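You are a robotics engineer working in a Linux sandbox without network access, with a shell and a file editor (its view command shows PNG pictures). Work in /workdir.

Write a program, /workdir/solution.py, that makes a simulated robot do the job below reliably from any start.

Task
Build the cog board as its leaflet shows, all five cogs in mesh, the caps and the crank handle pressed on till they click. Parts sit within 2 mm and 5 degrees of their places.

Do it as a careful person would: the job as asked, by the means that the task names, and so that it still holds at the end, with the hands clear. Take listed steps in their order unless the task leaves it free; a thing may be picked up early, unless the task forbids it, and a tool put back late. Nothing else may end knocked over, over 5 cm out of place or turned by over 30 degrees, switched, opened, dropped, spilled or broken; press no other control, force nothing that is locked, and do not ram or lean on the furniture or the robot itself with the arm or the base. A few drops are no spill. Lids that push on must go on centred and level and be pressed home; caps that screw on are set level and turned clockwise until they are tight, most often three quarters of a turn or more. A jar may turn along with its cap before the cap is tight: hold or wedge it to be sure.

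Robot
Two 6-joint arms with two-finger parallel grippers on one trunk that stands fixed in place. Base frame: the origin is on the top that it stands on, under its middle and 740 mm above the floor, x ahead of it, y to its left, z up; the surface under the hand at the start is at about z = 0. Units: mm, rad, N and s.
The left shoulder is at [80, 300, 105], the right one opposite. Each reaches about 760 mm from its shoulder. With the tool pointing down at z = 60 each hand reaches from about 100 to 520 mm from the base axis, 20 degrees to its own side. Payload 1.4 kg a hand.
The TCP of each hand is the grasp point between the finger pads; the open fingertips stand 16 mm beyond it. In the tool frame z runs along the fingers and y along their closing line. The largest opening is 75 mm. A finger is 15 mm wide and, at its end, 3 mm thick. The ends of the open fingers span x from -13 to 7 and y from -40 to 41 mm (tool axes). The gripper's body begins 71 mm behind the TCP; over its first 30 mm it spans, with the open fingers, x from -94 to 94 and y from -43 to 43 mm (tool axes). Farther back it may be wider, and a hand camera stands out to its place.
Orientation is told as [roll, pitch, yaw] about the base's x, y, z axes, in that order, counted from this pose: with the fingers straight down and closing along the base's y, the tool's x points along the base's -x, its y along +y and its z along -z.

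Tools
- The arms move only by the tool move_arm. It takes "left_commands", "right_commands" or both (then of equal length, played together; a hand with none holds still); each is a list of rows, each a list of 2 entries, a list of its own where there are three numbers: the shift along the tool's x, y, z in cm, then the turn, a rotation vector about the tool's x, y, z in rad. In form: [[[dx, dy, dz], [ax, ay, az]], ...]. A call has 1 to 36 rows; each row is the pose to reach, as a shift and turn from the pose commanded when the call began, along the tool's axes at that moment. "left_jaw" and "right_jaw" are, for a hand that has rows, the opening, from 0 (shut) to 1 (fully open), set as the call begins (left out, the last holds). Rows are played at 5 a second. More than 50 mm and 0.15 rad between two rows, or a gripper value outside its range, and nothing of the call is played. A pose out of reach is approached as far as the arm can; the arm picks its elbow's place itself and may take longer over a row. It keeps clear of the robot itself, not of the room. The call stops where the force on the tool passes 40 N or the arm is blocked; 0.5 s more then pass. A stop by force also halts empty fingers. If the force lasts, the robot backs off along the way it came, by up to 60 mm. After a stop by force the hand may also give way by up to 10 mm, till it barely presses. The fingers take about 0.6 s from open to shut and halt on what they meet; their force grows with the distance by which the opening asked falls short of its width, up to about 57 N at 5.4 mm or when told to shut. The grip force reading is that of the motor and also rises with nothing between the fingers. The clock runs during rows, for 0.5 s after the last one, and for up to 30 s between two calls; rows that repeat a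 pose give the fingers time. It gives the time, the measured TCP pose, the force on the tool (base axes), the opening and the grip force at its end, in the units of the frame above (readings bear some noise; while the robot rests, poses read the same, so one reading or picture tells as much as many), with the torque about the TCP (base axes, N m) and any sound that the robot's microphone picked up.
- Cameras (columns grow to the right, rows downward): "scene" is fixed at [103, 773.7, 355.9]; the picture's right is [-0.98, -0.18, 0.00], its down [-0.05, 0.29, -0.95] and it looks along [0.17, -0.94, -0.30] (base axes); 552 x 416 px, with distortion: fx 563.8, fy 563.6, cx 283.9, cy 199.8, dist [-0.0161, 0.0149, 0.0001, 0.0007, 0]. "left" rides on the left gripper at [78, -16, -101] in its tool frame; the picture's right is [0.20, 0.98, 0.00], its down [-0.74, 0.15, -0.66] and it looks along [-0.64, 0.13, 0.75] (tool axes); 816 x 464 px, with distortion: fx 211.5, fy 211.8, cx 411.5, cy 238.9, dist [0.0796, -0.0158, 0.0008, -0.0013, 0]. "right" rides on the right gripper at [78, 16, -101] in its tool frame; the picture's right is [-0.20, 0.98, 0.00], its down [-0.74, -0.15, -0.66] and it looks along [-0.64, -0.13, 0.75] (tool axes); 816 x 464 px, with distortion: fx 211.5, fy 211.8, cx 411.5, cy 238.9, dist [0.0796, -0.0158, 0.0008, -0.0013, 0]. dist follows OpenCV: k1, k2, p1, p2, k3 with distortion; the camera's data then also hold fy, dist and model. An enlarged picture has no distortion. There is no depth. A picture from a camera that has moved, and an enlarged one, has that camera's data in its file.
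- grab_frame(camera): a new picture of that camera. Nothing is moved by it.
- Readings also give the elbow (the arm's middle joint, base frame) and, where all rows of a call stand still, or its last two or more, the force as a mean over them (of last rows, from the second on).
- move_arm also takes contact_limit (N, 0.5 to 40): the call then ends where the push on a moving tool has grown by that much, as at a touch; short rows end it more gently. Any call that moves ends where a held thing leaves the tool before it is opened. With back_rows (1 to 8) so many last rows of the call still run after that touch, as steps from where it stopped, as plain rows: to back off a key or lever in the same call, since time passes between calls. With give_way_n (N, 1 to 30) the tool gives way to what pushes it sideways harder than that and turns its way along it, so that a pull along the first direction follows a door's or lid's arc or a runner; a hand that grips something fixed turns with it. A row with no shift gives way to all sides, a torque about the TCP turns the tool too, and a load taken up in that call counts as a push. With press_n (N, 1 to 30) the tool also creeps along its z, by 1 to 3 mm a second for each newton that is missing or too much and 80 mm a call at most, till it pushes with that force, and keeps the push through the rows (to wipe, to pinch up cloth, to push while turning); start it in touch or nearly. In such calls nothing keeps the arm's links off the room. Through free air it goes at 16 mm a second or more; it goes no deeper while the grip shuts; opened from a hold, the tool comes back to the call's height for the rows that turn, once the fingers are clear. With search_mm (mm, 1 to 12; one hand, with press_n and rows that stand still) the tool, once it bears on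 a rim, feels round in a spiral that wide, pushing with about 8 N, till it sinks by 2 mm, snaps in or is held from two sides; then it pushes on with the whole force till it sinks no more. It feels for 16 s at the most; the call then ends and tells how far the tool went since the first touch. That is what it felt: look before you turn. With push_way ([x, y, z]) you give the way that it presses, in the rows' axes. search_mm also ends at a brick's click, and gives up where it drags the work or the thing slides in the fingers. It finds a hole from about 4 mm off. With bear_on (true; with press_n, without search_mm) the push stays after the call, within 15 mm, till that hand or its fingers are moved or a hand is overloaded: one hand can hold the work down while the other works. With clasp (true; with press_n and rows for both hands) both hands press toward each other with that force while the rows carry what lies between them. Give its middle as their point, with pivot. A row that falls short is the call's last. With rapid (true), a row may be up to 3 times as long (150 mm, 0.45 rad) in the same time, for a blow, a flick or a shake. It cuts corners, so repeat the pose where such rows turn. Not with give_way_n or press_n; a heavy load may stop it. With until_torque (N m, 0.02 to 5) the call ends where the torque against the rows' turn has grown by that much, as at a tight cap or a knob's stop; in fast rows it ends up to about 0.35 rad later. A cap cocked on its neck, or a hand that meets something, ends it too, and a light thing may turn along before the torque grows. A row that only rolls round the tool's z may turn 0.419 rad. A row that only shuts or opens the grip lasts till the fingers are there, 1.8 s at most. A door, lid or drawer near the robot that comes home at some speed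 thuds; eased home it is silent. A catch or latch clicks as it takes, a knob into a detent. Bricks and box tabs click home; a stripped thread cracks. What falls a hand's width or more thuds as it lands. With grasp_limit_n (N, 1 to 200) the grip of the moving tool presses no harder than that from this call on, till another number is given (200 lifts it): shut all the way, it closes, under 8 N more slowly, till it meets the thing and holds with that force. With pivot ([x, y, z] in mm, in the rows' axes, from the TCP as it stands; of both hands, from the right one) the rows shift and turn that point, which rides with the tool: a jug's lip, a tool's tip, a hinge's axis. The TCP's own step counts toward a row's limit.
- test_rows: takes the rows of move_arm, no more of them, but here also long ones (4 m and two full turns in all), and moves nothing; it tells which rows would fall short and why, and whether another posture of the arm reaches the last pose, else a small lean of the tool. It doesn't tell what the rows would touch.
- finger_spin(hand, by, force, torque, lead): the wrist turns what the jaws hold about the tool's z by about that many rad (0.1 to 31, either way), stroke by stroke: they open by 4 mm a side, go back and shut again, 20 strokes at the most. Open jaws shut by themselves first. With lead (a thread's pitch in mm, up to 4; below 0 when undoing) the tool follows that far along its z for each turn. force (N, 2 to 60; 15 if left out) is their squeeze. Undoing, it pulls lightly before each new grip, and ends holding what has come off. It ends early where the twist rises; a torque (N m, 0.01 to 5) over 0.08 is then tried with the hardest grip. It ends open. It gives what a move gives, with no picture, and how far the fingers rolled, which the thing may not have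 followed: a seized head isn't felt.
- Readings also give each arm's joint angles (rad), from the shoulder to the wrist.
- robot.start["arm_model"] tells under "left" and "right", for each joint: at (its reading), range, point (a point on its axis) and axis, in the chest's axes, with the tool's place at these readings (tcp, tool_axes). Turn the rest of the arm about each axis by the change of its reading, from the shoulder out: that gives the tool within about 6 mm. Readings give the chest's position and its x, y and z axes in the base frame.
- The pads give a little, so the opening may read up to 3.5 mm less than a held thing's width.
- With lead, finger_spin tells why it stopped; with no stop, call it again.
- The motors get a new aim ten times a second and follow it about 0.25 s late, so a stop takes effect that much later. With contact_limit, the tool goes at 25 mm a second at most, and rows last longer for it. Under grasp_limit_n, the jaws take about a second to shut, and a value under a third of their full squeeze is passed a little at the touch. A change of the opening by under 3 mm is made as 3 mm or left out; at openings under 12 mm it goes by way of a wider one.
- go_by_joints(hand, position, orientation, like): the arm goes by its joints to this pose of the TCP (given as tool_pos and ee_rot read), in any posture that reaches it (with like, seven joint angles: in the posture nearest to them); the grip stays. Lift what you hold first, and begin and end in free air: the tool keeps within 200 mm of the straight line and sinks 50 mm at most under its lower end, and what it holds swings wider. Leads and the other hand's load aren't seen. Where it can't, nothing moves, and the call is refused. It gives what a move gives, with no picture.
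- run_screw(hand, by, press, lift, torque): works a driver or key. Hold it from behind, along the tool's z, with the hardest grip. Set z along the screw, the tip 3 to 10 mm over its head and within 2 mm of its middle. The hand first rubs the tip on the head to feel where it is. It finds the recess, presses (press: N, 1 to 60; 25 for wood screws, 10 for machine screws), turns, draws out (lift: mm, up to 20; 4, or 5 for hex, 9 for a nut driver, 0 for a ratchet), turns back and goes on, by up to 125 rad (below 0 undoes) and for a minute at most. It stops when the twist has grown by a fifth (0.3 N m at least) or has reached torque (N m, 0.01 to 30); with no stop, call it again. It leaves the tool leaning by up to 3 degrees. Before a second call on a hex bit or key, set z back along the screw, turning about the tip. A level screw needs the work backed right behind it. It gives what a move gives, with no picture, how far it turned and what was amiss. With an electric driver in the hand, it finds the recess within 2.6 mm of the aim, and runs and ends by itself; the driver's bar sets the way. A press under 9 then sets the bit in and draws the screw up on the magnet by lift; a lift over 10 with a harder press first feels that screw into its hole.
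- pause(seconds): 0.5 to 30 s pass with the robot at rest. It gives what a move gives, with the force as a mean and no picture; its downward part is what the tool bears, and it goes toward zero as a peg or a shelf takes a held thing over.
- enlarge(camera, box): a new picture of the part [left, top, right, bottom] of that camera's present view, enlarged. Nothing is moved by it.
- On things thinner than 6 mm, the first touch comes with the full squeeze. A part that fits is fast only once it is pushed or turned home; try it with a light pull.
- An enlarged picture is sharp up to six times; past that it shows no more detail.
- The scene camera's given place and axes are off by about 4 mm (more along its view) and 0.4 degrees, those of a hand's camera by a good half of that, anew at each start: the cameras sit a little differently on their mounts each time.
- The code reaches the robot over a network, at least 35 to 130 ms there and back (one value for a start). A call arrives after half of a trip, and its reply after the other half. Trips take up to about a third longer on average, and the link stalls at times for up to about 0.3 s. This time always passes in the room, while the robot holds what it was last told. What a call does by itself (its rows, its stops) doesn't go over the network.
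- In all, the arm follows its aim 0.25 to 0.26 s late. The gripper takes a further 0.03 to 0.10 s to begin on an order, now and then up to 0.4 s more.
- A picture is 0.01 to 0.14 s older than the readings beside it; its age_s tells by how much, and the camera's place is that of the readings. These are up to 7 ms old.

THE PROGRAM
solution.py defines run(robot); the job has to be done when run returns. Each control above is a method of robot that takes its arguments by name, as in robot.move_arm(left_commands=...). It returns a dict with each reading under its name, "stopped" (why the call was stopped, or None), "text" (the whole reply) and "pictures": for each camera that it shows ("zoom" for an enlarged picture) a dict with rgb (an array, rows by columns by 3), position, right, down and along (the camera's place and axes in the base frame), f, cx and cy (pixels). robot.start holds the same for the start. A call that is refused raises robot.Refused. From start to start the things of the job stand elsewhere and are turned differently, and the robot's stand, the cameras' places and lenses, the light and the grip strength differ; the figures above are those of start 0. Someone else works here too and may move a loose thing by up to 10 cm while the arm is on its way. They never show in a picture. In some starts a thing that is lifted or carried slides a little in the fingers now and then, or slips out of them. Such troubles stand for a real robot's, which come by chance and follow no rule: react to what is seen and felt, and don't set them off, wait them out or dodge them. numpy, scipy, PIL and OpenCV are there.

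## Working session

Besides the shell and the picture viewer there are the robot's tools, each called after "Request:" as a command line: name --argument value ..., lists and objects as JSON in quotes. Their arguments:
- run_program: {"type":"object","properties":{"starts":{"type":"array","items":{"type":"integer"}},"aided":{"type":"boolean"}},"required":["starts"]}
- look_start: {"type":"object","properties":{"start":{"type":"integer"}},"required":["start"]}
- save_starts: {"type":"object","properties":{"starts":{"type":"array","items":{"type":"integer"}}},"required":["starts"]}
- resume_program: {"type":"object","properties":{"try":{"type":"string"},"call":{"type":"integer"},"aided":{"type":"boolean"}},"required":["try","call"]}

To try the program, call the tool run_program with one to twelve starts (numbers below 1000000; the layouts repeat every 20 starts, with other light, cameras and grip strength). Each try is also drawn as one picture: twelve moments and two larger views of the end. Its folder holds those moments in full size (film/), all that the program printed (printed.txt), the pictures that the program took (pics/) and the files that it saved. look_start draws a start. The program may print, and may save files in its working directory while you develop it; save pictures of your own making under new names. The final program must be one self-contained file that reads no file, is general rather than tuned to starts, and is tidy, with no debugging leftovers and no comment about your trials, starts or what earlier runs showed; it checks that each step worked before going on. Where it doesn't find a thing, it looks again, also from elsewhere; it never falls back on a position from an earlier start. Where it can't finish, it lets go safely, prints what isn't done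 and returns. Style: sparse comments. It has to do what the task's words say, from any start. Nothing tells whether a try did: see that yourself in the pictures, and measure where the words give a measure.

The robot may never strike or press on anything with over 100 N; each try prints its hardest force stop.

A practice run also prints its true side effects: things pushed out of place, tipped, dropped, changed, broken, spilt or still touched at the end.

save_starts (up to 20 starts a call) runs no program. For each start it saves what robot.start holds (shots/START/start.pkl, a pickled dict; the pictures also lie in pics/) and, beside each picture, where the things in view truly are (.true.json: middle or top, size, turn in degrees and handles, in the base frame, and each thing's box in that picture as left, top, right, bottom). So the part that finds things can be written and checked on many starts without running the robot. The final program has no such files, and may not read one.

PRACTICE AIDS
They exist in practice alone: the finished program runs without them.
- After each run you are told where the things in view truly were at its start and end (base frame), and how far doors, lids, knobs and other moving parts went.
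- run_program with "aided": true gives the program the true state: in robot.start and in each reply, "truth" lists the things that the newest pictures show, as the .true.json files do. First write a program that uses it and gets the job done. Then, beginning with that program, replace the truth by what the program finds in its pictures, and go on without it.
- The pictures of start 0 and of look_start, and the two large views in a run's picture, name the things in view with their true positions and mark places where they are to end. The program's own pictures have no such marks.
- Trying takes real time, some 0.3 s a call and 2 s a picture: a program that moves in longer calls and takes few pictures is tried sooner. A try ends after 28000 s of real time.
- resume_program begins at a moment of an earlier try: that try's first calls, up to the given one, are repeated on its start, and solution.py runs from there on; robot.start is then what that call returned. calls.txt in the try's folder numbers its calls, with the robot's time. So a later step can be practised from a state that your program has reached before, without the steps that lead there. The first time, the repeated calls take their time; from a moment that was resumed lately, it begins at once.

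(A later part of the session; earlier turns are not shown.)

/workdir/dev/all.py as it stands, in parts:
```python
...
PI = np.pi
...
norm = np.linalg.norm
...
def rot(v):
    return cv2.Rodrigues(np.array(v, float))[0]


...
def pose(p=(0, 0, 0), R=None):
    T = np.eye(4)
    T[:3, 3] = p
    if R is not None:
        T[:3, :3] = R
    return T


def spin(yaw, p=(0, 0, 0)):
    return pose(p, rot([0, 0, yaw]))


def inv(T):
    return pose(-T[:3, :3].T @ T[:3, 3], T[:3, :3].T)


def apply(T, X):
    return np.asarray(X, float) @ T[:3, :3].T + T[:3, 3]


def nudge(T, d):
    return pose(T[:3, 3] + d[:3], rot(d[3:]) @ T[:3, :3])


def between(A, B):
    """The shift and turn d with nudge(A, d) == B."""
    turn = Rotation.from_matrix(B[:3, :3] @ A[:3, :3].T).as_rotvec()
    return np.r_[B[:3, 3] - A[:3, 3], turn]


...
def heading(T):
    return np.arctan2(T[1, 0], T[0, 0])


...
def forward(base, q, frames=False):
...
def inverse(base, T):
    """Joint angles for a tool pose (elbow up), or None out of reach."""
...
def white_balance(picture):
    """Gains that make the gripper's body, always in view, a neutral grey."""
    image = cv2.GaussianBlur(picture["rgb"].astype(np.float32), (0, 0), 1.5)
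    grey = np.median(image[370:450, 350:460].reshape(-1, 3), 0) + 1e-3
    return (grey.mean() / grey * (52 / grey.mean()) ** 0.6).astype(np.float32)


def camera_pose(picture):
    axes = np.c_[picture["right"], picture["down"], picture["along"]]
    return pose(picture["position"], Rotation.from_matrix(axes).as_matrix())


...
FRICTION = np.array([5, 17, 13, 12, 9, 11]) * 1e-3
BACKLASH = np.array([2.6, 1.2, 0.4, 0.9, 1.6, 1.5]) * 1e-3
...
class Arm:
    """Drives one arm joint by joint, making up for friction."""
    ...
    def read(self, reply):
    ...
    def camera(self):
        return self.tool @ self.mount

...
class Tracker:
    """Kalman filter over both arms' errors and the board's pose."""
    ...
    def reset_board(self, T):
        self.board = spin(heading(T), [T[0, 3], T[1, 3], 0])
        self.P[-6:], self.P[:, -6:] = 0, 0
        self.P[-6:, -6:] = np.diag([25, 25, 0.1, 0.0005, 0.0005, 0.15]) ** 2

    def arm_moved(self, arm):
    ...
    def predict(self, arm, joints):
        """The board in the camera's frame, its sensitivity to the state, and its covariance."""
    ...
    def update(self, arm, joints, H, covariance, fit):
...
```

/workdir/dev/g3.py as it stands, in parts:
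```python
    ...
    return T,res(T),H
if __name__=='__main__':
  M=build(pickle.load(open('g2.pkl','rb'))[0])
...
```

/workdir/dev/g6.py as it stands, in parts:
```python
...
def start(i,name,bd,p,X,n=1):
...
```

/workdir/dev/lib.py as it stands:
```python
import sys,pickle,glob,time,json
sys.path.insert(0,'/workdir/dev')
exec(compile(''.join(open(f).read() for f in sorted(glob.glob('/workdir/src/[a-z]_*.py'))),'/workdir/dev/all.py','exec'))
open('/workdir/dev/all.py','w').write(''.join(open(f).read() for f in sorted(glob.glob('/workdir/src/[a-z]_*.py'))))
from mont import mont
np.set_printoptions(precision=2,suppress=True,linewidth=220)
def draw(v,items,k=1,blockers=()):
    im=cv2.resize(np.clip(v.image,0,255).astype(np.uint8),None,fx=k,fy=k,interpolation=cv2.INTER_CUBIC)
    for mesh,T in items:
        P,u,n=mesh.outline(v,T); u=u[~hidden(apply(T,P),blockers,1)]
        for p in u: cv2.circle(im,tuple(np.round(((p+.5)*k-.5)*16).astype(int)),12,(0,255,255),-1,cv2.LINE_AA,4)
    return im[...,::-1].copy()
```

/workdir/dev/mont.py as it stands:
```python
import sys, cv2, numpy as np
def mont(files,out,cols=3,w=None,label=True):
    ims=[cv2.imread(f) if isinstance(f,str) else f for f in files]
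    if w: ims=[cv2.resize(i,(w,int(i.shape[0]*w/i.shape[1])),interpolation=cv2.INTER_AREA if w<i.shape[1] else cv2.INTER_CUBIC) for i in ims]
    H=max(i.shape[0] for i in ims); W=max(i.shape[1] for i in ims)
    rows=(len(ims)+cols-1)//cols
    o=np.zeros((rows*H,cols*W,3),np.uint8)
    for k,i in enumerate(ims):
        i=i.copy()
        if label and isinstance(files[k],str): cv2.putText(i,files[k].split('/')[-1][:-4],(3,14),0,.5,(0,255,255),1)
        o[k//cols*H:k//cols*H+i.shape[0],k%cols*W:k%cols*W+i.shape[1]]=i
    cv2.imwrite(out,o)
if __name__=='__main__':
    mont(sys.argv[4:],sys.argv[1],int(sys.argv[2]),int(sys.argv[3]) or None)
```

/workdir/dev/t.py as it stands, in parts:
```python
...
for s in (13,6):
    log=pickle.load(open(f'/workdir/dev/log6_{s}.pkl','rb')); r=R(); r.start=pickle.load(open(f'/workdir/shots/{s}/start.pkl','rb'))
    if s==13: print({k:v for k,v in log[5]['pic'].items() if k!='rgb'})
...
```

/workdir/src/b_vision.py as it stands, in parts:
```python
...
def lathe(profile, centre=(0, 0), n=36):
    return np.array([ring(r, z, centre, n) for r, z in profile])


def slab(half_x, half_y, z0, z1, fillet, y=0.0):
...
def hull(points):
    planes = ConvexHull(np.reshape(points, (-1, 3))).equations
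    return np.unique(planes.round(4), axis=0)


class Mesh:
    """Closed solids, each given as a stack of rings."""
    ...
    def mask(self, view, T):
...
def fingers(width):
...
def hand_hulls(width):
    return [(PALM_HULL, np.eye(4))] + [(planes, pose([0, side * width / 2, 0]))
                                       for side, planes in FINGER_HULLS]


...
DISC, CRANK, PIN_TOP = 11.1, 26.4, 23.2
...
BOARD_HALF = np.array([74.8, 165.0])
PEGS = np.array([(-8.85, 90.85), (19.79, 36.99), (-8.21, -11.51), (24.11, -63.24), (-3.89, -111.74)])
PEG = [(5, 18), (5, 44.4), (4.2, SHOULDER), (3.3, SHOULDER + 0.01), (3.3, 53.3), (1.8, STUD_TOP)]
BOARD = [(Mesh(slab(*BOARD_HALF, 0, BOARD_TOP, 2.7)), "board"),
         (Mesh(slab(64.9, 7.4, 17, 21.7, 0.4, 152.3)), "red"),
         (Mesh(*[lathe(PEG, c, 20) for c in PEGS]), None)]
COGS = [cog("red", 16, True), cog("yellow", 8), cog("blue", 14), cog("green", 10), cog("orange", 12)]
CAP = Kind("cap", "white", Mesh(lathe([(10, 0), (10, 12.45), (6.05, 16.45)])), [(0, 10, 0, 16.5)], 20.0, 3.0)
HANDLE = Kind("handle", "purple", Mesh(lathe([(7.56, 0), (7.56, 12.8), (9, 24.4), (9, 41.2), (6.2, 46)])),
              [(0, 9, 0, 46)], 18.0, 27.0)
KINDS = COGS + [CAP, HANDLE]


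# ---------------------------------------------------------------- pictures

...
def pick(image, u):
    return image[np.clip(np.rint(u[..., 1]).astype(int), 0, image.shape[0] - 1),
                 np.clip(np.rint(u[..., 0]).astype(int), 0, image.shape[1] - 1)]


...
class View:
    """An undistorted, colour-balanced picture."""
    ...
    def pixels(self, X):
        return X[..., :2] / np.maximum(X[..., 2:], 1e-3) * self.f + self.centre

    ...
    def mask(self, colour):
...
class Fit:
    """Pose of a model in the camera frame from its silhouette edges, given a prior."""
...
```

```bash
cd /workdir/dev && sed -i 's/^        if 0:/        if s==13 and 26<i<36:/' t.py && python3 t.py | sed -n 4,13p; cat > t2.py <<'EOF'
from lib import *
for s in (13,6):
  log=pickle.load(open(f'log6_{s}.pkl','rb'))
  for sd,sg in (('left',1),('right',-1)):
    L=[l for l in log if l['side']==sd]; base=np.array([60,300*sg,105.])
    A=[forward(base,np.array([-sg*q[0],q[1],q[2],q[3],sg*(q[4]-PI/2),sg*q[5]])) for q in (l['q'] for l in L)]; B=[l['T'] for l in L]; C=[camera_pose(l['pic']) for l in L]
    M=inv(A[0])@C[0]; M=nudge(M,np.mean([between(M,inv(a)@c) for a,c in zip(A,C)],0)); C=[c@inv(M) for c in C]
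    v=lambda X,Y:np.var([between(np.eye(4),inv(x)@y)*[1,1,1,1e3,1e3,1e3] for x,y in zip(X,Y)],0)
    ab,ac,bc=v(A,B),v(A,C),v(B,C); f=lambda x:np.sqrt(np.abs(x)/2)*np.sign(x)
    print('joints',f(ab+ac-bc),'pose',f(ab+bc-ac),'camera',f(ac+bc-ab))
print(repr(log[5]['pic']['right'].tolist()),log[5]['pic']['position'].tolist(),log[5]['pic']['dist'].tolist())
EOF
python3 t2.py
```

```text
27 l sd 1.3 q 0.90 sur 2.4 [252 130 486] [268 132 563] [ 0.37  0.36  1.04 -0.03  0.03 -0.09] 0.09s
28 l sd 1.2 q 0.95 sur 1.5 [260 122 115] [265 123 131] [ 0.14  0.37 -0.31  0.06  0.02 -0.12] 0.07s
29 l sd 1.1 q 0.93 sur 4.4 [318 129 119] [329 129 144] [-1.21 -1.28  0.09  0.02  0.09 -0.2 ] 0.06s
30 l sd 0.6 q 0.49 sur 6.6 [129 117  52] [332 129 143] [0. 0. 0. 0. 0. 0.] 0.07s
31 l sd 0.9 q 0.73 sur 6.9 [245 132  90] [349 134 152] [ 1.98  1.1  -0.37  0.07 -0.11  0.22] 0.06s
32 l sd 0.8 q 0.93 sur 5.9 [332 130 107] [335 131 144] [ 1.08  0.43  0.85 -0.14 -0.04  0.28] 0.07s
33 l sd 0.5 q 0.94 sur 4.7 [328 129 119] [334 129 147] [-0.42  0.52 -0.46  0.11  0.08  0.02] 0.06s
34 l sd 0.7 q 0.93 sur 2.1 [323 133 110] [329 135 142] [ 0.52  0.09 -0.15  0.   -0.    0.08] 0.07s
35 l sd 0.7 q 0.92 sur 1.4 [331 127 101] [334 127 139] [-0.03  0.37 -0.07  0.01  0.04  0.02] 0.06s
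rms [0.56 0.57 0.38 0.11 0.09 0.2 ] board [284.05 -33.89   0.03] [-0.01  0.04 -0.66]
joints [0.28 0.24 0.23 1.04 0.96 0.82] pose [-0.17  0.16  0.14 -0.35  0.84  0.1 ] camera [0.59 0.22 0.14 1.29 1.42 2.69]
joints [0.18 0.18 0.23 0.47 0.75 0.99] pose [ 0.06  0.1   0.06  0.63  0.79 -0.49] camera [0.41 0.31 0.2  1.49 1.55 2.69]
joints [0.23 0.2  0.21 0.73 0.84 0.75] pose [-0.08  0.06  0.13  0.34  0.58  0.53] camera [0.42 0.38 0.25 0.86 0.7  1.33]
joints [0.16 0.17 0.22 0.88 0.69 0.91] pose [0.1  0.17 0.11 0.56 0.72 0.65] camera [0.24 0.27 0.15 0.58 1.06 1.18]
[0.2136, 0.9743, 0.0724] [175.7, 45.4, 179.5] [0.0796, -0.0158, 0.0008, -0.0013, 0.0]
```

```bash
cd /workdir/dev && python3 - <<'EOF'
s=open('/workdir/src/b_vision.py').read()
s=s.replace('''         (Mesh(slab(64.9, 7.4, 17, 21.7, 0.4, 152.3)), "red"),
         (Mesh(*[lathe(PEG, c, 20) for c in PEGS]), None)]''','''         (Mesh(slab(64.9, 7.4, 17, 21.7, 0.4, 152.3)), "red")]''')
s=s.replace('''PEGS = np.array([(-8.85, 90.85), (19.79, 36.99), (-8.21, -11.51), (24.11, -63.24), (-3.89, -111.74)])\n''','')
open('/workdir/src/b_vision.py','w').write(s)
EOF
cat > t.py <<'EOF'
from lib import *
import lib
class R: pass
def replay(s,mode,keep=None):
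    log=pickle.load(open(f'/workdir/dev/log6_{s}.pkl','rb')); r=R(); r.start=pickle.load(open(f'/workdir/shots/{s}/start.pkl','rb'))
    arms={sd:Arm(r,sd) for sd in('left','right')}; tr=Tracker(list(arms.values()))
    for a in arms.values():
        a.m0=a.mount
        v=View(r.start['pictures'][a.side],a.gain); f=Fit([v],[(Mesh(*[x[1:] for x in fingers(75)]),'dark')],inv(a.mount),np.diag([2.]*3+[.004]*3)**2,[(hull([(x,y,z) for x in(-100,8) for y in(-90,90) for z in(-70,-38)]),inv(a.mount))],[6,4,2.5,1.5,1,.7]); a.mount=inv(f.pose)
    tr.reset_board(pose([295,-25,0]) if s==13 else spin(.12,[228,-20,0])); E=[]
    for i,l in enumerate(log):
        if l['side']=='scene': continue
        a=arms[l['side']]; a.reading=l['T'] if mode==0 else camera_pose(l['pic'])@inv(a.m0); q=inverse(a.base,a.reading); a.slack=BACKLASH*np.clip((inverse(a.base,l['cmd'])-q)/FRICTION*2,-1,1); a.q=q
        vs=[View(p,a.gain) for p in [l['pic']]+l['zoom']]; tr.arm_moved(a); T,H,C=tr.predict(a,a.joints)
        sd=np.sqrt(np.trace(C[:3,:3])+200**2*np.trace(C[3:,3:])); reaches=[x for x in (24,16,10,6,3.5,2,1.2,.8) if x<max(2.5*sd,7)]
        bl=[(h,inv(a.mount)@X) for h,X in hand_hulls(l['w'])]
        f=Fit(vs,BOARD,T,C,bl,reaches); before=inv(tr.board)@a.tool
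        if f.quality>.55: tr.update(a,a.joints,H,C,f)
        e=between(before,inv(tr.board)@a.tool)*[1,1,1,57,57,57]; E.append(e)
        if keep is not None: keep.append((a.side,vs,f.pose,bl))
    E=np.array(E); print(s,mode,'rms',1.48*np.median(np.abs(E),0),'small moves',1.48*np.median(np.abs(E[[*range(27,38),*range(65,76)]]),0),'base',[np.degrees(a.error[17:19]) for a in arms.values()])
if __name__=='__main__':
  for s in (13,6):
    for mode in (0,1): replay(s,mode)
EOF
python3 t.py
```

```text
13 0 rms [0.19 0.27 0.18 0.04 0.05 0.08] small moves [0.04 0.01 0.04 0.02 0.   0.  ] base [array([ 0.12, -0.75]), array([-0.97, -0.68])]
13 1 rms [0.54 0.56 0.37 0.08 0.07 0.07] small moves [0.41 0.35 0.15 0.06 0.04 0.04] base [array([ 0.03, -0.87]), array([ 0.11, -0.55])]
6 0 rms [0.53 0.58 0.36 0.08 0.07 0.09] small moves [0.23 0.24 0.19 0.05 0.03 0.04] base [array([ 0.31, -0.91]), array([-0.28, -0.15])]
6 1 rms [0.35 0.58 0.38 0.07 0.06 0.07] small moves [0.28 0.18 0.15 0.05 0.02 0.04] base [array([ 0.22, -0.76]), array([-0.38, -0.07])]
```

```bash
cd /workdir && df -h . | tail -1 && ls runs/007_start0/pics | head -8 && cat runs/007_start0/pics/$(ls runs/007_start0/pics | grep json | head -1) | head -c 600; echo; head -5 runs/007_start0/calls.txt | cut -c1-200
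cat >> src/b_vision.py <<'EOF'


# ---------------------------------------------------------------- finding things

def spread(T, sigma):
    """Covariance of a pose whose uncertainties are given along the axes of T."""
    A = np.kron(np.eye(2), T[:3, :3]) * sigma
    return A @ A.T


def hand_mask(view, tool, width):
    palm = np.array([[(25, -52, z), (25, 52, z), (-96, 52, z), (-96, -52, z)] for z in (-125, -60)], float)
    return cv2.dilate(Mesh(palm, *fingers(width)).mask(view, tool), np.ones((5, 5), np.uint8))


def guess_board(view, camera, covered):
    """Rough poses of the board, from a top view of the wood-coloured area."""
    cell = 5.0
    x, y = np.mgrid[0:620:cell, -650:650:cell]
    X = apply(inv(camera), np.dstack([x, y, np.full(x.shape, 14.0)]))
    u = view.pixels(X)
    known = (X[..., 2] > 0) & view.inside(u, 0) & (pick(view.valid, u) > 0) & (pick(covered, u) == 0)
    wood, red = (pick(view.mask(colour), u) * known for colour in ("wood", "red"))
    parts = sum(pick(view.mask(kind.colour), u) for kind in KINDS) > 0
    other = (known & ~parts & (wood == 0)).astype(np.float32)
    offsets = np.dstack(np.mgrid[-42:43, -42:43]) * cell
    found = []
    for yaw in np.arange(60) * PI / 30:
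        p = offsets @ rot([0, 0, yaw])[:2, :2]
        out = (np.abs(p) - BOARD_HALF).max(2)
        inside, rim = out < 0, (out > 5) & (out < 25)
        strip = (np.abs(p[..., 0]) < 68) & (np.abs(p[..., 1] - 153) < 12)
        score = sum(cv2.filter2D(image, -1, kernel.astype(np.float32), borderType=cv2.BORDER_CONSTANT)
                    for image, kernel in ((wood, inside - 2.0 * rim - strip), (other, 0.5 * rim - inside), (red, 3 * strip)))
        k = score.argmax()
        found.append((score.flat[k], spin(yaw, [x.flat[k], y.flat[k], 0])))
    score, best = max(found, key=lambda f: f[0])
    return [best, best @ spin(PI)] if score > 400 else []


def find_pegs(shots):
    """The five pegs in the board's frame, from (view, board pose, covered pixels) triples."""
    x, y = np.mgrid[-55:55:0.75, -150:140:0.75]
    spots = np.dstack([x, y, np.zeros(x.shape)])
    total, count = np.zeros(x.shape), np.zeros(x.shape)
    for view, T, covered in shots:
        away = (spots - inv(T)[:3, 3]) * [1, 1, 0]
        away /= norm(away, axis=2, keepdims=True)
        side = np.cross(away, [0, 0, 1])
        blur = max(0.5 * view.f / T[2, 3], 0.5)
        grey = cv2.GaussianBlur(np.log(view.image.mean(2) + 20), (0, 0), blur)
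        usable = cv2.erode(view.valid & (1 - covered), np.ones((5, 5), np.uint8))
        marks = [(s * side, r, z) for s in (1, -1) for r, z in ((5, 24), (5, 30), (5, 36), (5, 42), (3.3, 49), (3.3, 52))]
        for way, r, z in marks + [(away, 2.6, 54), (-away, 5, 18.5)]:
            u = [view.pixels(apply(T, spots + way * (r + d) + [0, 0, z])).astype(np.float32) for d in (-1, 1)]
            a, b = (cv2.remap(grey, p[..., 0], p[..., 1], cv2.INTER_LINEAR) for p in u)
            ok = view.inside(u[0], 3) & (pick(usable, u[0]) > 0)
            total += ok * np.minimum(np.abs(a - b), 0.1) * pick(view.mask("board"), u[0])
            count += ok
    score = (total / (count + 10)).astype(np.float32)
    peaks = np.flatnonzero(score == cv2.dilate(score, np.ones((5, 5), np.uint8)))
    peaks = peaks[np.argsort(-score.flat[peaks])[:120]]
    places, worth = np.c_[x.flat[peaks], y.flat[peaks]], score.flat[peaks]
    step = places[:, None] - places
    chains, value = [[k] for k in range(len(peaks))], worth
    for link in LINKS_BETWEEN_PEGS:
        options = value[:, None] - 0.002 * (norm(step, axis=2) - link) ** 2 - 9 * (step[..., 1] < 10)
        chains = [chains[j] + [k] for k, j in enumerate(options.argmax(0))]
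        value = options.max(0) + worth
    return places[chains[value.argmax()]]


def overlap(a, b):
    return (a & b).sum() / max((a | b).sum(), 1)


def centroid(mask):
    m = cv2.moments(mask.astype(np.uint8), True)
    return np.array([m["m10"], m["m01"]]) / max(m["m00"], 1)


def lay_on(view, camera, u, height):
    """Where a pixel's ray meets a level plane."""
    ray = camera[:3, :3] @ view.ray(u)
    return camera[:3, 3] + ray * (height - camera[2, 3]) / min(ray[2], -1e-3)


def find_parts(view, camera, covered, kind, ground):
    """(score, pose) of each patch of colour that has the outline of such a part standing upright."""
    clear = (view.valid > 0) & (covered == 0)
    colour = ((view.mask(kind.colour) > 0) & clear).astype(np.uint8)
    colour = cv2.morphologyEx(colour, cv2.MORPH_CLOSE, np.ones((3, 3), np.uint8))
    n, labels, stats, middles = cv2.connectedComponentsWithStats(colour)
    found = []
    for k in np.flatnonzero(stats[1:, 4] > 25) + 1:
        middle = 0.45 * kind.height
        p = lay_on(view, camera, middles[k], middle)
        p = lay_on(view, camera, middles[k], middle + ground(p)) - [0, 0, middle]
        size = stats[k, 4] * (apply(inv(camera), p)[2] / view.f) ** 2 / (4 * kind.radius * max(kind.radius, middle))
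        if not (0 < p[0] < 580 and abs(p[1]) < 720 and 0.15 < size < 3):
            continue
        patch, tries = labels == k, []
        for turn in range(6 if kind.teeth else 1):
            for _ in range(1 if turn else 3):
                T = spin(turn * PI / 3 / max(kind.teeth, 1), p)
                whole = kind.mesh.mask(view, inv(camera) @ T) > 0
                shown = whole & clear
                if shown.any():
                    p = p + lay_on(view, camera, middles[k], p[2] + middle) - lay_on(view, camera, centroid(shown), p[2] + middle)
            tries.append((overlap(shown, patch) * min(0.3 + shown.sum() / (whole.sum() + 1), 1), T))
        score, T = max(tries, key=lambda t: t[0])
        if score > 0.45:
            found.append((score, T))
    return found


def turn_to_pin(view, T):
    """The red cog's pose turned by whole teeth so that its x axis runs through the pin."""
    turns = [T @ spin(k * PI / 8) for k in range(16)]
    probe = [(CRANK + dx, dy, z) for dx in (-1.5, 1.5) for dy in (-1.5, 1.5) for z in (16, 19, 22)]
    wood = [pick(view.mask("wood"), view.pixels(apply(turn, probe))).mean() for turn in turns]
    return turns[int(np.argmax(wood))] if max(wood) > 0.45 else None
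EOF
python3 - <<'EOF'
s=open('/workdir/src/b_vision.py').read()
s=s.replace('KINDS = COGS + [CAP, HANDLE]','KINDS = COGS + [CAP, HANDLE]\nLINKS_BETWEEN_PEGS = [2.5 * (a.teeth + b.teeth) + 1 for a, b in zip(COGS, COGS[1:])]')
open('/workdir/src/b_vision.py','w').write(s)
EOF
cd dev; cat > t2.py <<'EOF'
from t import *
for s in (13,6):
    K=[]; replay(s,1,K); log=[l for l in pickle.load(open(f'/workdir/dev/log6_{s}.pkl','rb')) if l['side']!='scene']
    M=inv(log[0]['T'])@camera_pose(log[0]['pic'])
    for idx in ([0],[4],[8],[1,2],[0,4,8,12],[38,42,46]):
        t=time.time(); sh=[]
        for i in idx:
            sd,vs,T,bl=K[i]; tool=bl[0][1]
            sh+=[(v,T,hand_mask(v,tool,75)) for v in vs]
        p=find_pegs(sh); print(idx,p.ravel(),norm(np.diff(p,axis=0),axis=1),'%.1f'%(time.time()-t))
    truth=json.load(open(f'/workdir/shots/{s}/pics/000_scene.true.json'))['things']
    for i in range(0,76,9):
        sd,vs,T,bl=K[i]; v=vs[0]; cov=hand_mask(v,bl[0][1],75); cam=camera_pose(log[i]['pic']); t=time.time()
        g=guess_board(v,cam,cov); t1=time.time(); B=pose([290,-30,0]) if s==13 else spin(.14,[224,-18,0]); cam=B@inv(T); out=[]
        for kind in KINDS:
            for sc,X in find_parts(v,cam,cov,kind,lambda p:2):
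                e=min(norm(X[:2,3]-o['centre'][:2]) for o in truth if kind.name in o['name']); out.append('%s %.2f %.0f'%(kind.colour[:3],sc,e))
        print(i,g and np.r_[g[0][:2,3],np.degrees(heading(g[0]))],'%.1f %.1f'%(t1-t,time.time()-t1),' | '.join(out))
EOF
python3 t2.py
```

```text
/dev/vda        252G  2.2G   80G   3% /
000_left.json
000_left.png
000_right.json
000_right.png
000_scene.json
000_scene.png
002_zoom.json
002_zoom.png
{"position": [322.2, 278.7, 216.4], "right": [-0.2086, 0.978, -0.0082], "down": [0.7445, 0.1642, 0.6471], "along": [0.6341, 0.1289, -0.7624], "f": 211.5, "cx": 411.5, "cy": 238.9, "fy": 211.8, "dist": [0.0796, -0.0158, 0.0008, -0.0013, 0], "model": "radial", "age_s": 0.022}
1 1.4 s go_by_joints
2 1.4 s enlarge
3 1.5 s enlarge
4 4.3 s move_arm
5 5.1 s move_arm
13 1 rms [0.54 0.56 0.37 0.08 0.07 0.07] small moves [0.41 0.35 0.15 0.06 0.04 0.04] base [array([ 0.03, -0.87]), array([ 0.11, -0.55])]
[0] [ 26.75 138.   -13.75  93.    11.75  42.    -5.5  -13.5   25.25 -60.  ] [60.54 57.02 58.12 55.75] 0.3
[4] [  -8.5    90.75   20.     36.     -2.5   -14.25   26.75  -67.5    -2.5  -114.75] [61.72 55.06 60.75 55.57] 0.3
[8] [  -7.    -10.5    25.25  -63.     -3.25 -111.     54.5  -122.25   -2.5  -132.75] [61.61 55.82 58.84 57.96] 0.3
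[1, 2] [  -9.25   90.     20.75   36.    -12.25   -9.75   20.75  -59.25   -7.75 -108.75] [61.77 56.41 59.49 57.12] 0.3
[0, 4, 8, 12] [  -8.5    90.     20.     36.    -10.     -8.25   21.5   -60.     -3.25 -110.25] [61.06 53.46 60.58 56.01] 1.0
[38, 42, 46] [  -7.75   89.25   20.     36.     -7.75  -12.75   23.    -64.5    -7.75 -111.  ] [60.05 56.09 60.2  55.75] 0.8
0 [305. -30.   6.] 0.5 0.1 red 0.89 1 | whi 0.56 14 | whi 0.54 13 | whi 0.55 11
9 [300. -40.   6.] 0.5 0.1 red 0.69 2 | blu 0.85 1 | gre 0.57 5 | ora 0.60 7 | whi 0.82 4 | whi 0.78 3 | pur 0.79 7
18 [285. -35.   6.] 0.5 0.1 red 0.66 1 | blu 0.80 2 | gre 0.88 3 | ora 0.80 2 | whi 0.62 10 | whi 0.90 0 | pur 0.79 6
27 [295. -35.   6.] 0.5 0.1 red 0.91 1 | blu 0.86 1 | gre 0.60 6 | ora 0.57 7 | whi 0.62 7 | whi 0.69 43 | whi 0.89 1 | pur 0.76 6
36 [295. -35.   6.] 0.5 0.1 red 0.90 1 | blu 0.85 1 | gre 0.76 4 | ora 0.59 7 | whi 0.60 7 | whi 0.63 44 | whi 0.89 1 | pur 0.78 7
45 [290.  20.  -6.] 0.5 0.1 red 0.86 3 | blu 0.80 5 | gre 0.53 7 | ora 0.80 3 | whi 0.93 0 | whi 0.68 7 | whi 0.90 1 | pur 0.85 4
54 [300.  20.  -6.] 0.5 0.1 red 0.56 3 | blu 0.80 3 | gre 0.49 11 | ora 0.79 2 | whi 0.90 0 | whi 0.93 1 | whi 0.92 2 | pur 0.82 3
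63 [285.   0.  -6.] 0.5 0.1 red 0.83 2 | yel 0.47 10 | blu 0.84 2 | gre 0.50 12 | ora 0.64 6 | whi 0.86 4 | whi 0.61 138 | whi 0.92 1 | whi 0.90 0 | pur 0.75 7
72 [290.  30.  -6.] 0.5 0.1 red 0.65 1 | blu 0.78 4 | gre 0.58 8 | ora 0.81 2 | whi 0.97 1 | whi 0.92 2 | whi 0.73 5 | pur 0.83 3
6 1 rms [0.35 0.58 0.38 0.07 0.06 0.07] small moves [0.28 0.18 0.15 0.05 0.02 0.04] base [array([ 0.22, -0.76]), array([-0.38, -0.07])]
[0] [-34.   139.5   25.25 128.25 -12.25  84.75  16.25  28.5   34.25 -24.  ] [60.31 57.43 63.06 55.5 ] 0.2
[4] [  -9.25   88.5    20.     35.25  -10.     -9.75   23.    -60.75   -4.75 -108.75] [60.75 54.08 60.75 55.44] 0.2
[8] [  43.25  -33.     38.    -93.75  -15.25 -105.75   43.25 -124.5   -10.75 -138.75] [60.98 54.59 61.43 55.85] 0.2
[1, 2] [ -11.5    84.     15.5    29.25  -11.5   -20.25   20.    -72.     -9.25 -120.75] [61.05 56.38 60.58 56.85] 0.2
[0, 4, 8, 12] [ -15.25   84.     20.     35.25  -10.     -9.75   23.    -61.5    -4.75 -108.75] [60.16 54.08 61.38 54.8 ] 0.9
[38, 42, 46] [  -9.25   86.25   18.5    33.75   -8.5   -15.75   23.75  -68.25   -3.25 -115.5 ] [59.38 56.38 61.61 54.42] 0.7
0 [220.   5.   6.] 0.5 0.1 red 0.89 1 | whi 0.70 7 | whi 0.69 10
9 [235.  10.   6.] 0.5 0.1 red 0.83 2 | yel 0.89 3 | blu 0.83 2 | ora 0.74 6 | whi 0.96 5 | whi 0.84 5 | whi 0.90 1 | pur 0.74 12
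18 [245.  45.   0.] 0.5 0.1 red 0.77 4 | yel 0.87 2 | blu 0.74 1 | ora 0.72 4 | whi 0.87 1 | whi 0.80 2 | whi 0.70 7 | pur 0.75 10
27 [230.   0.   6.] 0.5 0.1 red 0.89 0 | yel 0.89 2 | blu 0.83 0 | ora 0.64 7 | whi 0.47 112 | whi 0.78 7 | whi 0.91 2 | whi 0.80 4 | whi 0.89 0 | pur 0.75 9
36 [230.   5.   6.] 0.5 0.1 red 0.89 1 | yel 0.84 3 | blu 0.84 1 | ora 0.66 7 | whi 0.71 9 | whi 0.93 3 | whi 0.77 6 | whi 0.90 1 | pur 0.76 10
45 [230. -10.   6.] 0.4 0.1 red 0.84 2 | yel 0.85 2 | blu 0.78 4 | ora 0.82 3 | whi 0.70 4 | whi 0.74 2 | whi 0.90 1 | whi 0.81 2 | whi 0.93 0 | pur 0.83 5
54 [230. -15.   6.] 0.4 0.1 red 0.82 1 | yel 0.81 2 | blu 0.81 2 | ora 0.80 3 | whi 0.85 2 | whi 0.74 260 | whi 0.92 1 | whi 0.92 1 | pur 0.82 5
63 [225. -20.   6.] 0.5 0.1 red 0.93 2 | yel 0.65 5 | blu 0.84 1 | ora 0.69 6 | whi 0.70 5 | whi 0.95 1 | whi 0.89 0 | whi 0.94 1 | pur 0.75 5
72 [225. -10.   6.] 0.5 0.1 red 0.90 1 | yel 0.79 4 | blu 0.79 4 | ora 0.82 3 | whi 0.59 151 | whi 0.93 1 | whi 0.53 3 | whi 0.94 0 | whi 0.89 2 | whi 0.51 157 | pur 0.83 4
```

```bash
cd /workdir/dev; cat > t2.py <<'EOF'
from lib import *
ims=[]
for s,i in ((13,7),(6,45)):
    log=pickle.load(open(f'/workdir/dev/log6_{s}.pkl','rb')); l=log[i]; v=View(l['zoom'][0],white_balance(l['pic']))
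    ims.append(np.clip(v.image,0,255).astype(np.uint8)[...,::-1].copy())
    g=cv2.GaussianBlur(np.log(v.image+20),(0,0),.8); m=np.sqrt((cv2.Sobel(g,-1,1,0)**2+cv2.Sobel(g,-1,0,1)**2).sum(2))/8
    ims.append(cv2.cvtColor(np.clip(m*4000,0,255).astype(np.uint8),cv2.COLOR_GRAY2BGR))
mont(ims,'m.png',2)
EOF
python3 t2.py
```

```text
(no output)
```

View /workdir/dev/m.png

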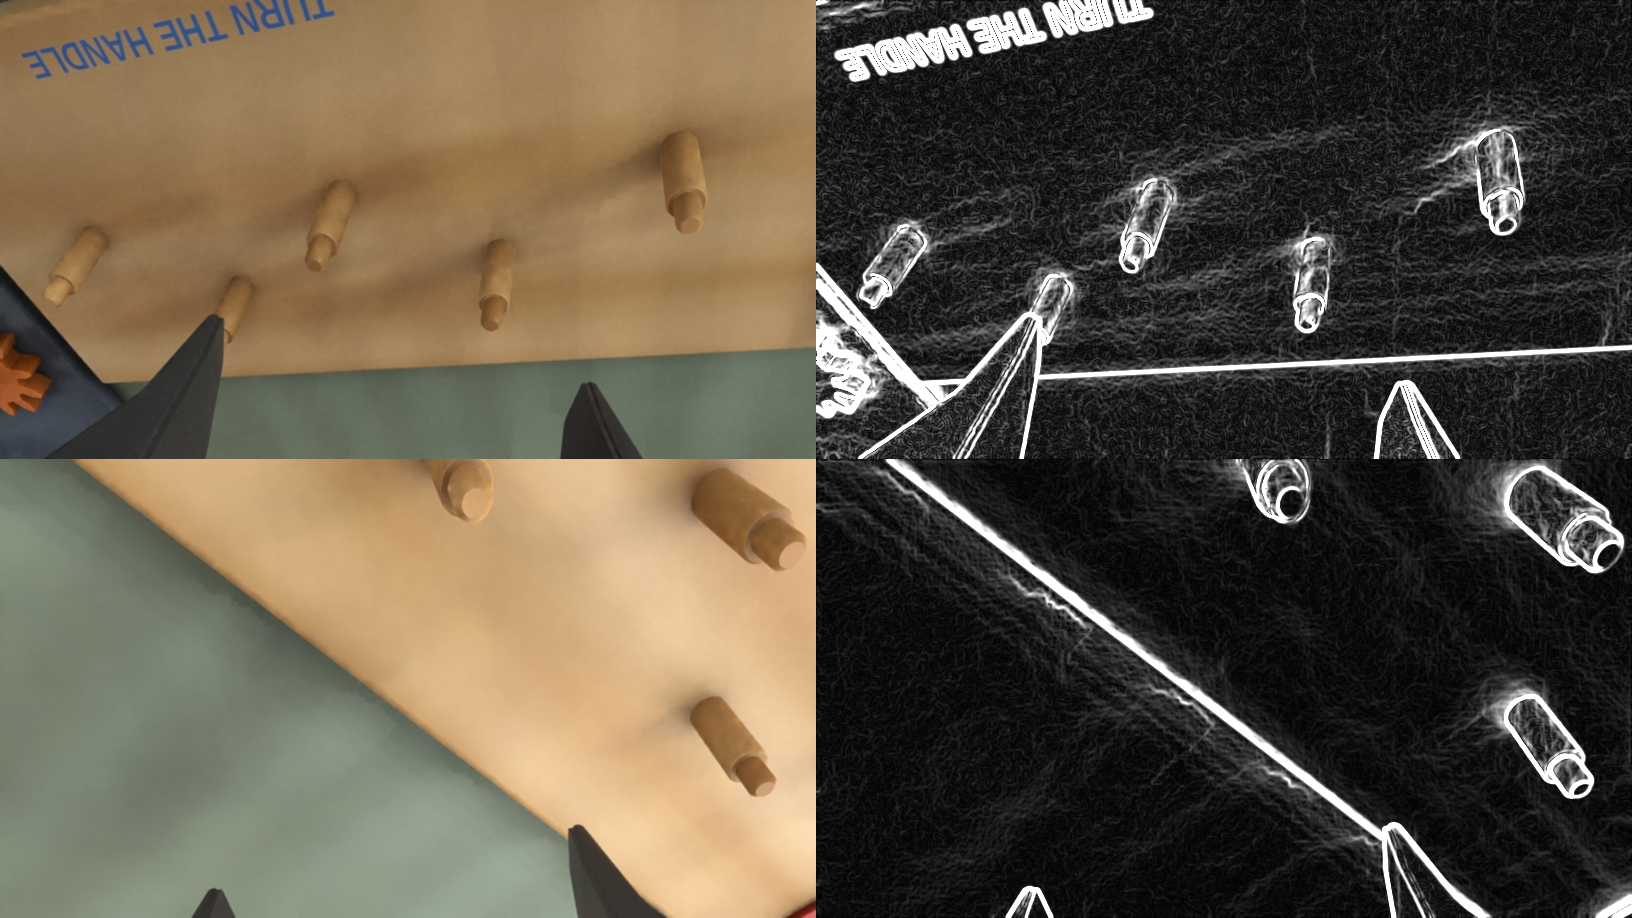

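```bash
cd /workdir/dev; python3 - <<'EOF'
s=open('/workdir/src/b_vision.py').read()
a=s.index('def find_pegs'); b=s.index('    score = (total / (count + 10))')
s=s[:a]+'''def find_pegs(shots):
    """The five pegs in the board's frame, from (view, board pose, covered pixels) triples."""
    x, y = np.mgrid[-55:55:0.6, -150:140:0.6]
    spots = np.dstack([x, y, np.zeros(x.shape)])
    total, count = np.zeros(x.shape), np.zeros(x.shape)
    marks = [(a, r, z) for a in (90, -90) for r, z in ((5, 22), (5, 28), (5, 34), (5, 40), (5, 44), (3.3, 52))]
    marks += [(a, 3.3, 53.3) for a in (-45, 0, 45)] + [(a, 5, 18) for a in (135, 180, 225)]
    for view, T, covered in shots:
        away = (spots - inv(T)[:3, 3]) * [1, 1, 0]
        away /= norm(away, axis=2, keepdims=True)
        image = np.log(view.image + 20)
        slope = np.sqrt((cv2.Sobel(image, -1, 1, 0) ** 2 + cv2.Sobel(image, -1, 0, 1) ** 2).sum(2)) / 8
        slope = slope / (slope + 0.05)
        scale = view.f / T[2, 3]
        ridge = cv2.GaussianBlur(slope, (0, 0), max(0.2 * scale, 0.4)) - cv2.GaussianBlur(slope, (0, 0), max(scale, 2))
        usable = cv2.erode((view.mask("wood") + view.mask("orange") > 0) & (1 - covered), np.ones((5, 5), np.uint8))
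        for angle, r, z in marks:
            u = view.pixels(apply(T, spots + away @ rot([0, 0, np.radians(angle)]).T * r + [0, 0, z])).astype(np.float32)
            ok = view.inside(u, 3) & (pick(usable, u) > 0)
            total += ok * cv2.remap(ridge, u[..., 0], u[..., 1], cv2.INTER_LINEAR)
            count += ok
'''+s[b:]
s=s.replace('0.002 * (norm(step','0.003 * (norm(step')
open('/workdir/src/b_vision.py','w').write(s)
EOF
cat > t2.py <<'EOF'
from t import *
for s in (13,6):
    K=[]; replay(s,1,K)
    for idx in ([0],[4],[8],[12],[16],[0,4,8,12],[12,16,20,24],[38,42,46],[50,54,58,62]):
        t=time.time(); sh=[]
        for i in idx:
            sd,vs,T,bl=K[i]; tool=bl[0][1]
            sh+=[(v,T,hand_mask(v,tool,75)) for v in vs[1:]]
        p=find_pegs(sh); print(idx,p.ravel(),norm(np.diff(p,axis=0),axis=1),'%.1f'%(time.time()-t))
EOF
python3 t2.py
```

```text
13 1 rms [0.54 0.56 0.37 0.08 0.07 0.07] small moves [0.41 0.35 0.15 0.06 0.04 0.04] base [array([ 0.03, -0.87]), array([ 0.11, -0.55])]
[0] [-14.2  98.4   0.2  40.8  47.6  25.2 -10.6   3.6  12.2 -39. ] [59.37 49.9  62.08 48.32] 0.1
[4] [ -10.    90.6   19.4   37.2   -8.2  -11.4   23.6  -63.    -4.  -111.6] [60.96 55.89 60.61 55.89] 0.1
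[8] [  19.4   36.   -17.8  -10.8   21.2  -51.    32.6  -99.    -8.8 -139.8] [59.78 56.01 49.34 58.13] 0.1
[12] [-28.6 139.2 -11.2  81.   27.8  44.4  -7.6  -4.8  47.6 -19.2] [60.75 53.48 60.61 57.05] 0.1
[16] [ 20.6 109.2  11.   46.2  40.4   3.  -17.2 -15.   19.4 -57.6] [63.73 52.26 60.35 56.16] 0.1
[0, 4, 8, 12] [  -8.8   89.4   20.    36.6   -7.6  -12.    24.2  -63.6   -4.  -111.6] [60.14 55.89 60.61 55.67] 0.5
[12, 16, 20, 24] [  -8.8   89.4   20.    37.2   -7.6  -12.    24.2  -62.4   -3.4 -112.2] [59.62 56.41 59.59 56.94] 0.5
[38, 42, 46] [  -8.8   90.    19.4   36.    -8.2  -12.6   23.6  -64.8   -5.2 -111. ] [60.92 55.89 61.12 54.44] 0.4
[50, 54, 58, 62] [  -8.8   90.6   20.    36.    -7.6  -12.    23.6  -63.    48.2 -115.2] [61.73 55.37 59.79 57.71] 0.5
6 1 rms [0.35 0.58 0.38 0.07 0.06 0.07] small moves [0.28 0.18 0.15 0.05 0.02 0.04] base [array([ 0.22, -0.76]), array([-0.38, -0.07])]
[0] [ 49.4 106.2  -1.   76.2  50.   64.2  23.6  10.2  50.6 -35.4] [58.65 52.39 60.11 52.99] 0.1
[4] [  19.4   35.4    3.8  -21.6   35.6  -67.2  -18.4  -94.2    6.2 -144. ] [59.1  55.59 60.37 55.54] 0.2
[8] [  27.2  -42.6   19.4  -90.   -16.6 -126.    30.2 -136.8  -13.6 -147.6] [48.04 50.91 48.03 45.11] 0.2
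[12] [ 54.2 130.8  28.4  79.8   9.8  34.8  23.6 -17.4  38.6 -49.8] [57.15 48.69 53.99 35.7 ] 0.1
[16] [  36.2   53.4   49.4    2.4   -7.6   -9.    23.   -52.2   35.  -104.4] [52.68 58.13 52.94 53.56] 0.1
[0, 4, 8, 12] [  20.    35.4   -2.2  -21.6   33.8  -63.6  -22.   -82.2  -19.  -139.2] [61.17 55.32 58.82 57.08] 0.5
[12, 16, 20, 24] [  23.    68.4  -18.4   24.6    3.2  -25.2   -9.4  -85.8   -8.8 -141.6] [60.27 54.28 61.9  55.8 ] 0.5
[38, 42, 46] [ 18.8  81.6  29.   30.  -19.   18.6  -1.  -18.6  24.2 -63.6] [52.6  49.34 41.33 51.58] 0.4
[50, 54, 58, 62] [  2.6 130.8 -21.4  75.6  26.   61.8   7.4  10.8  18.8 -57. ] [60.19 49.37 54.29 68.75] 0.6
```

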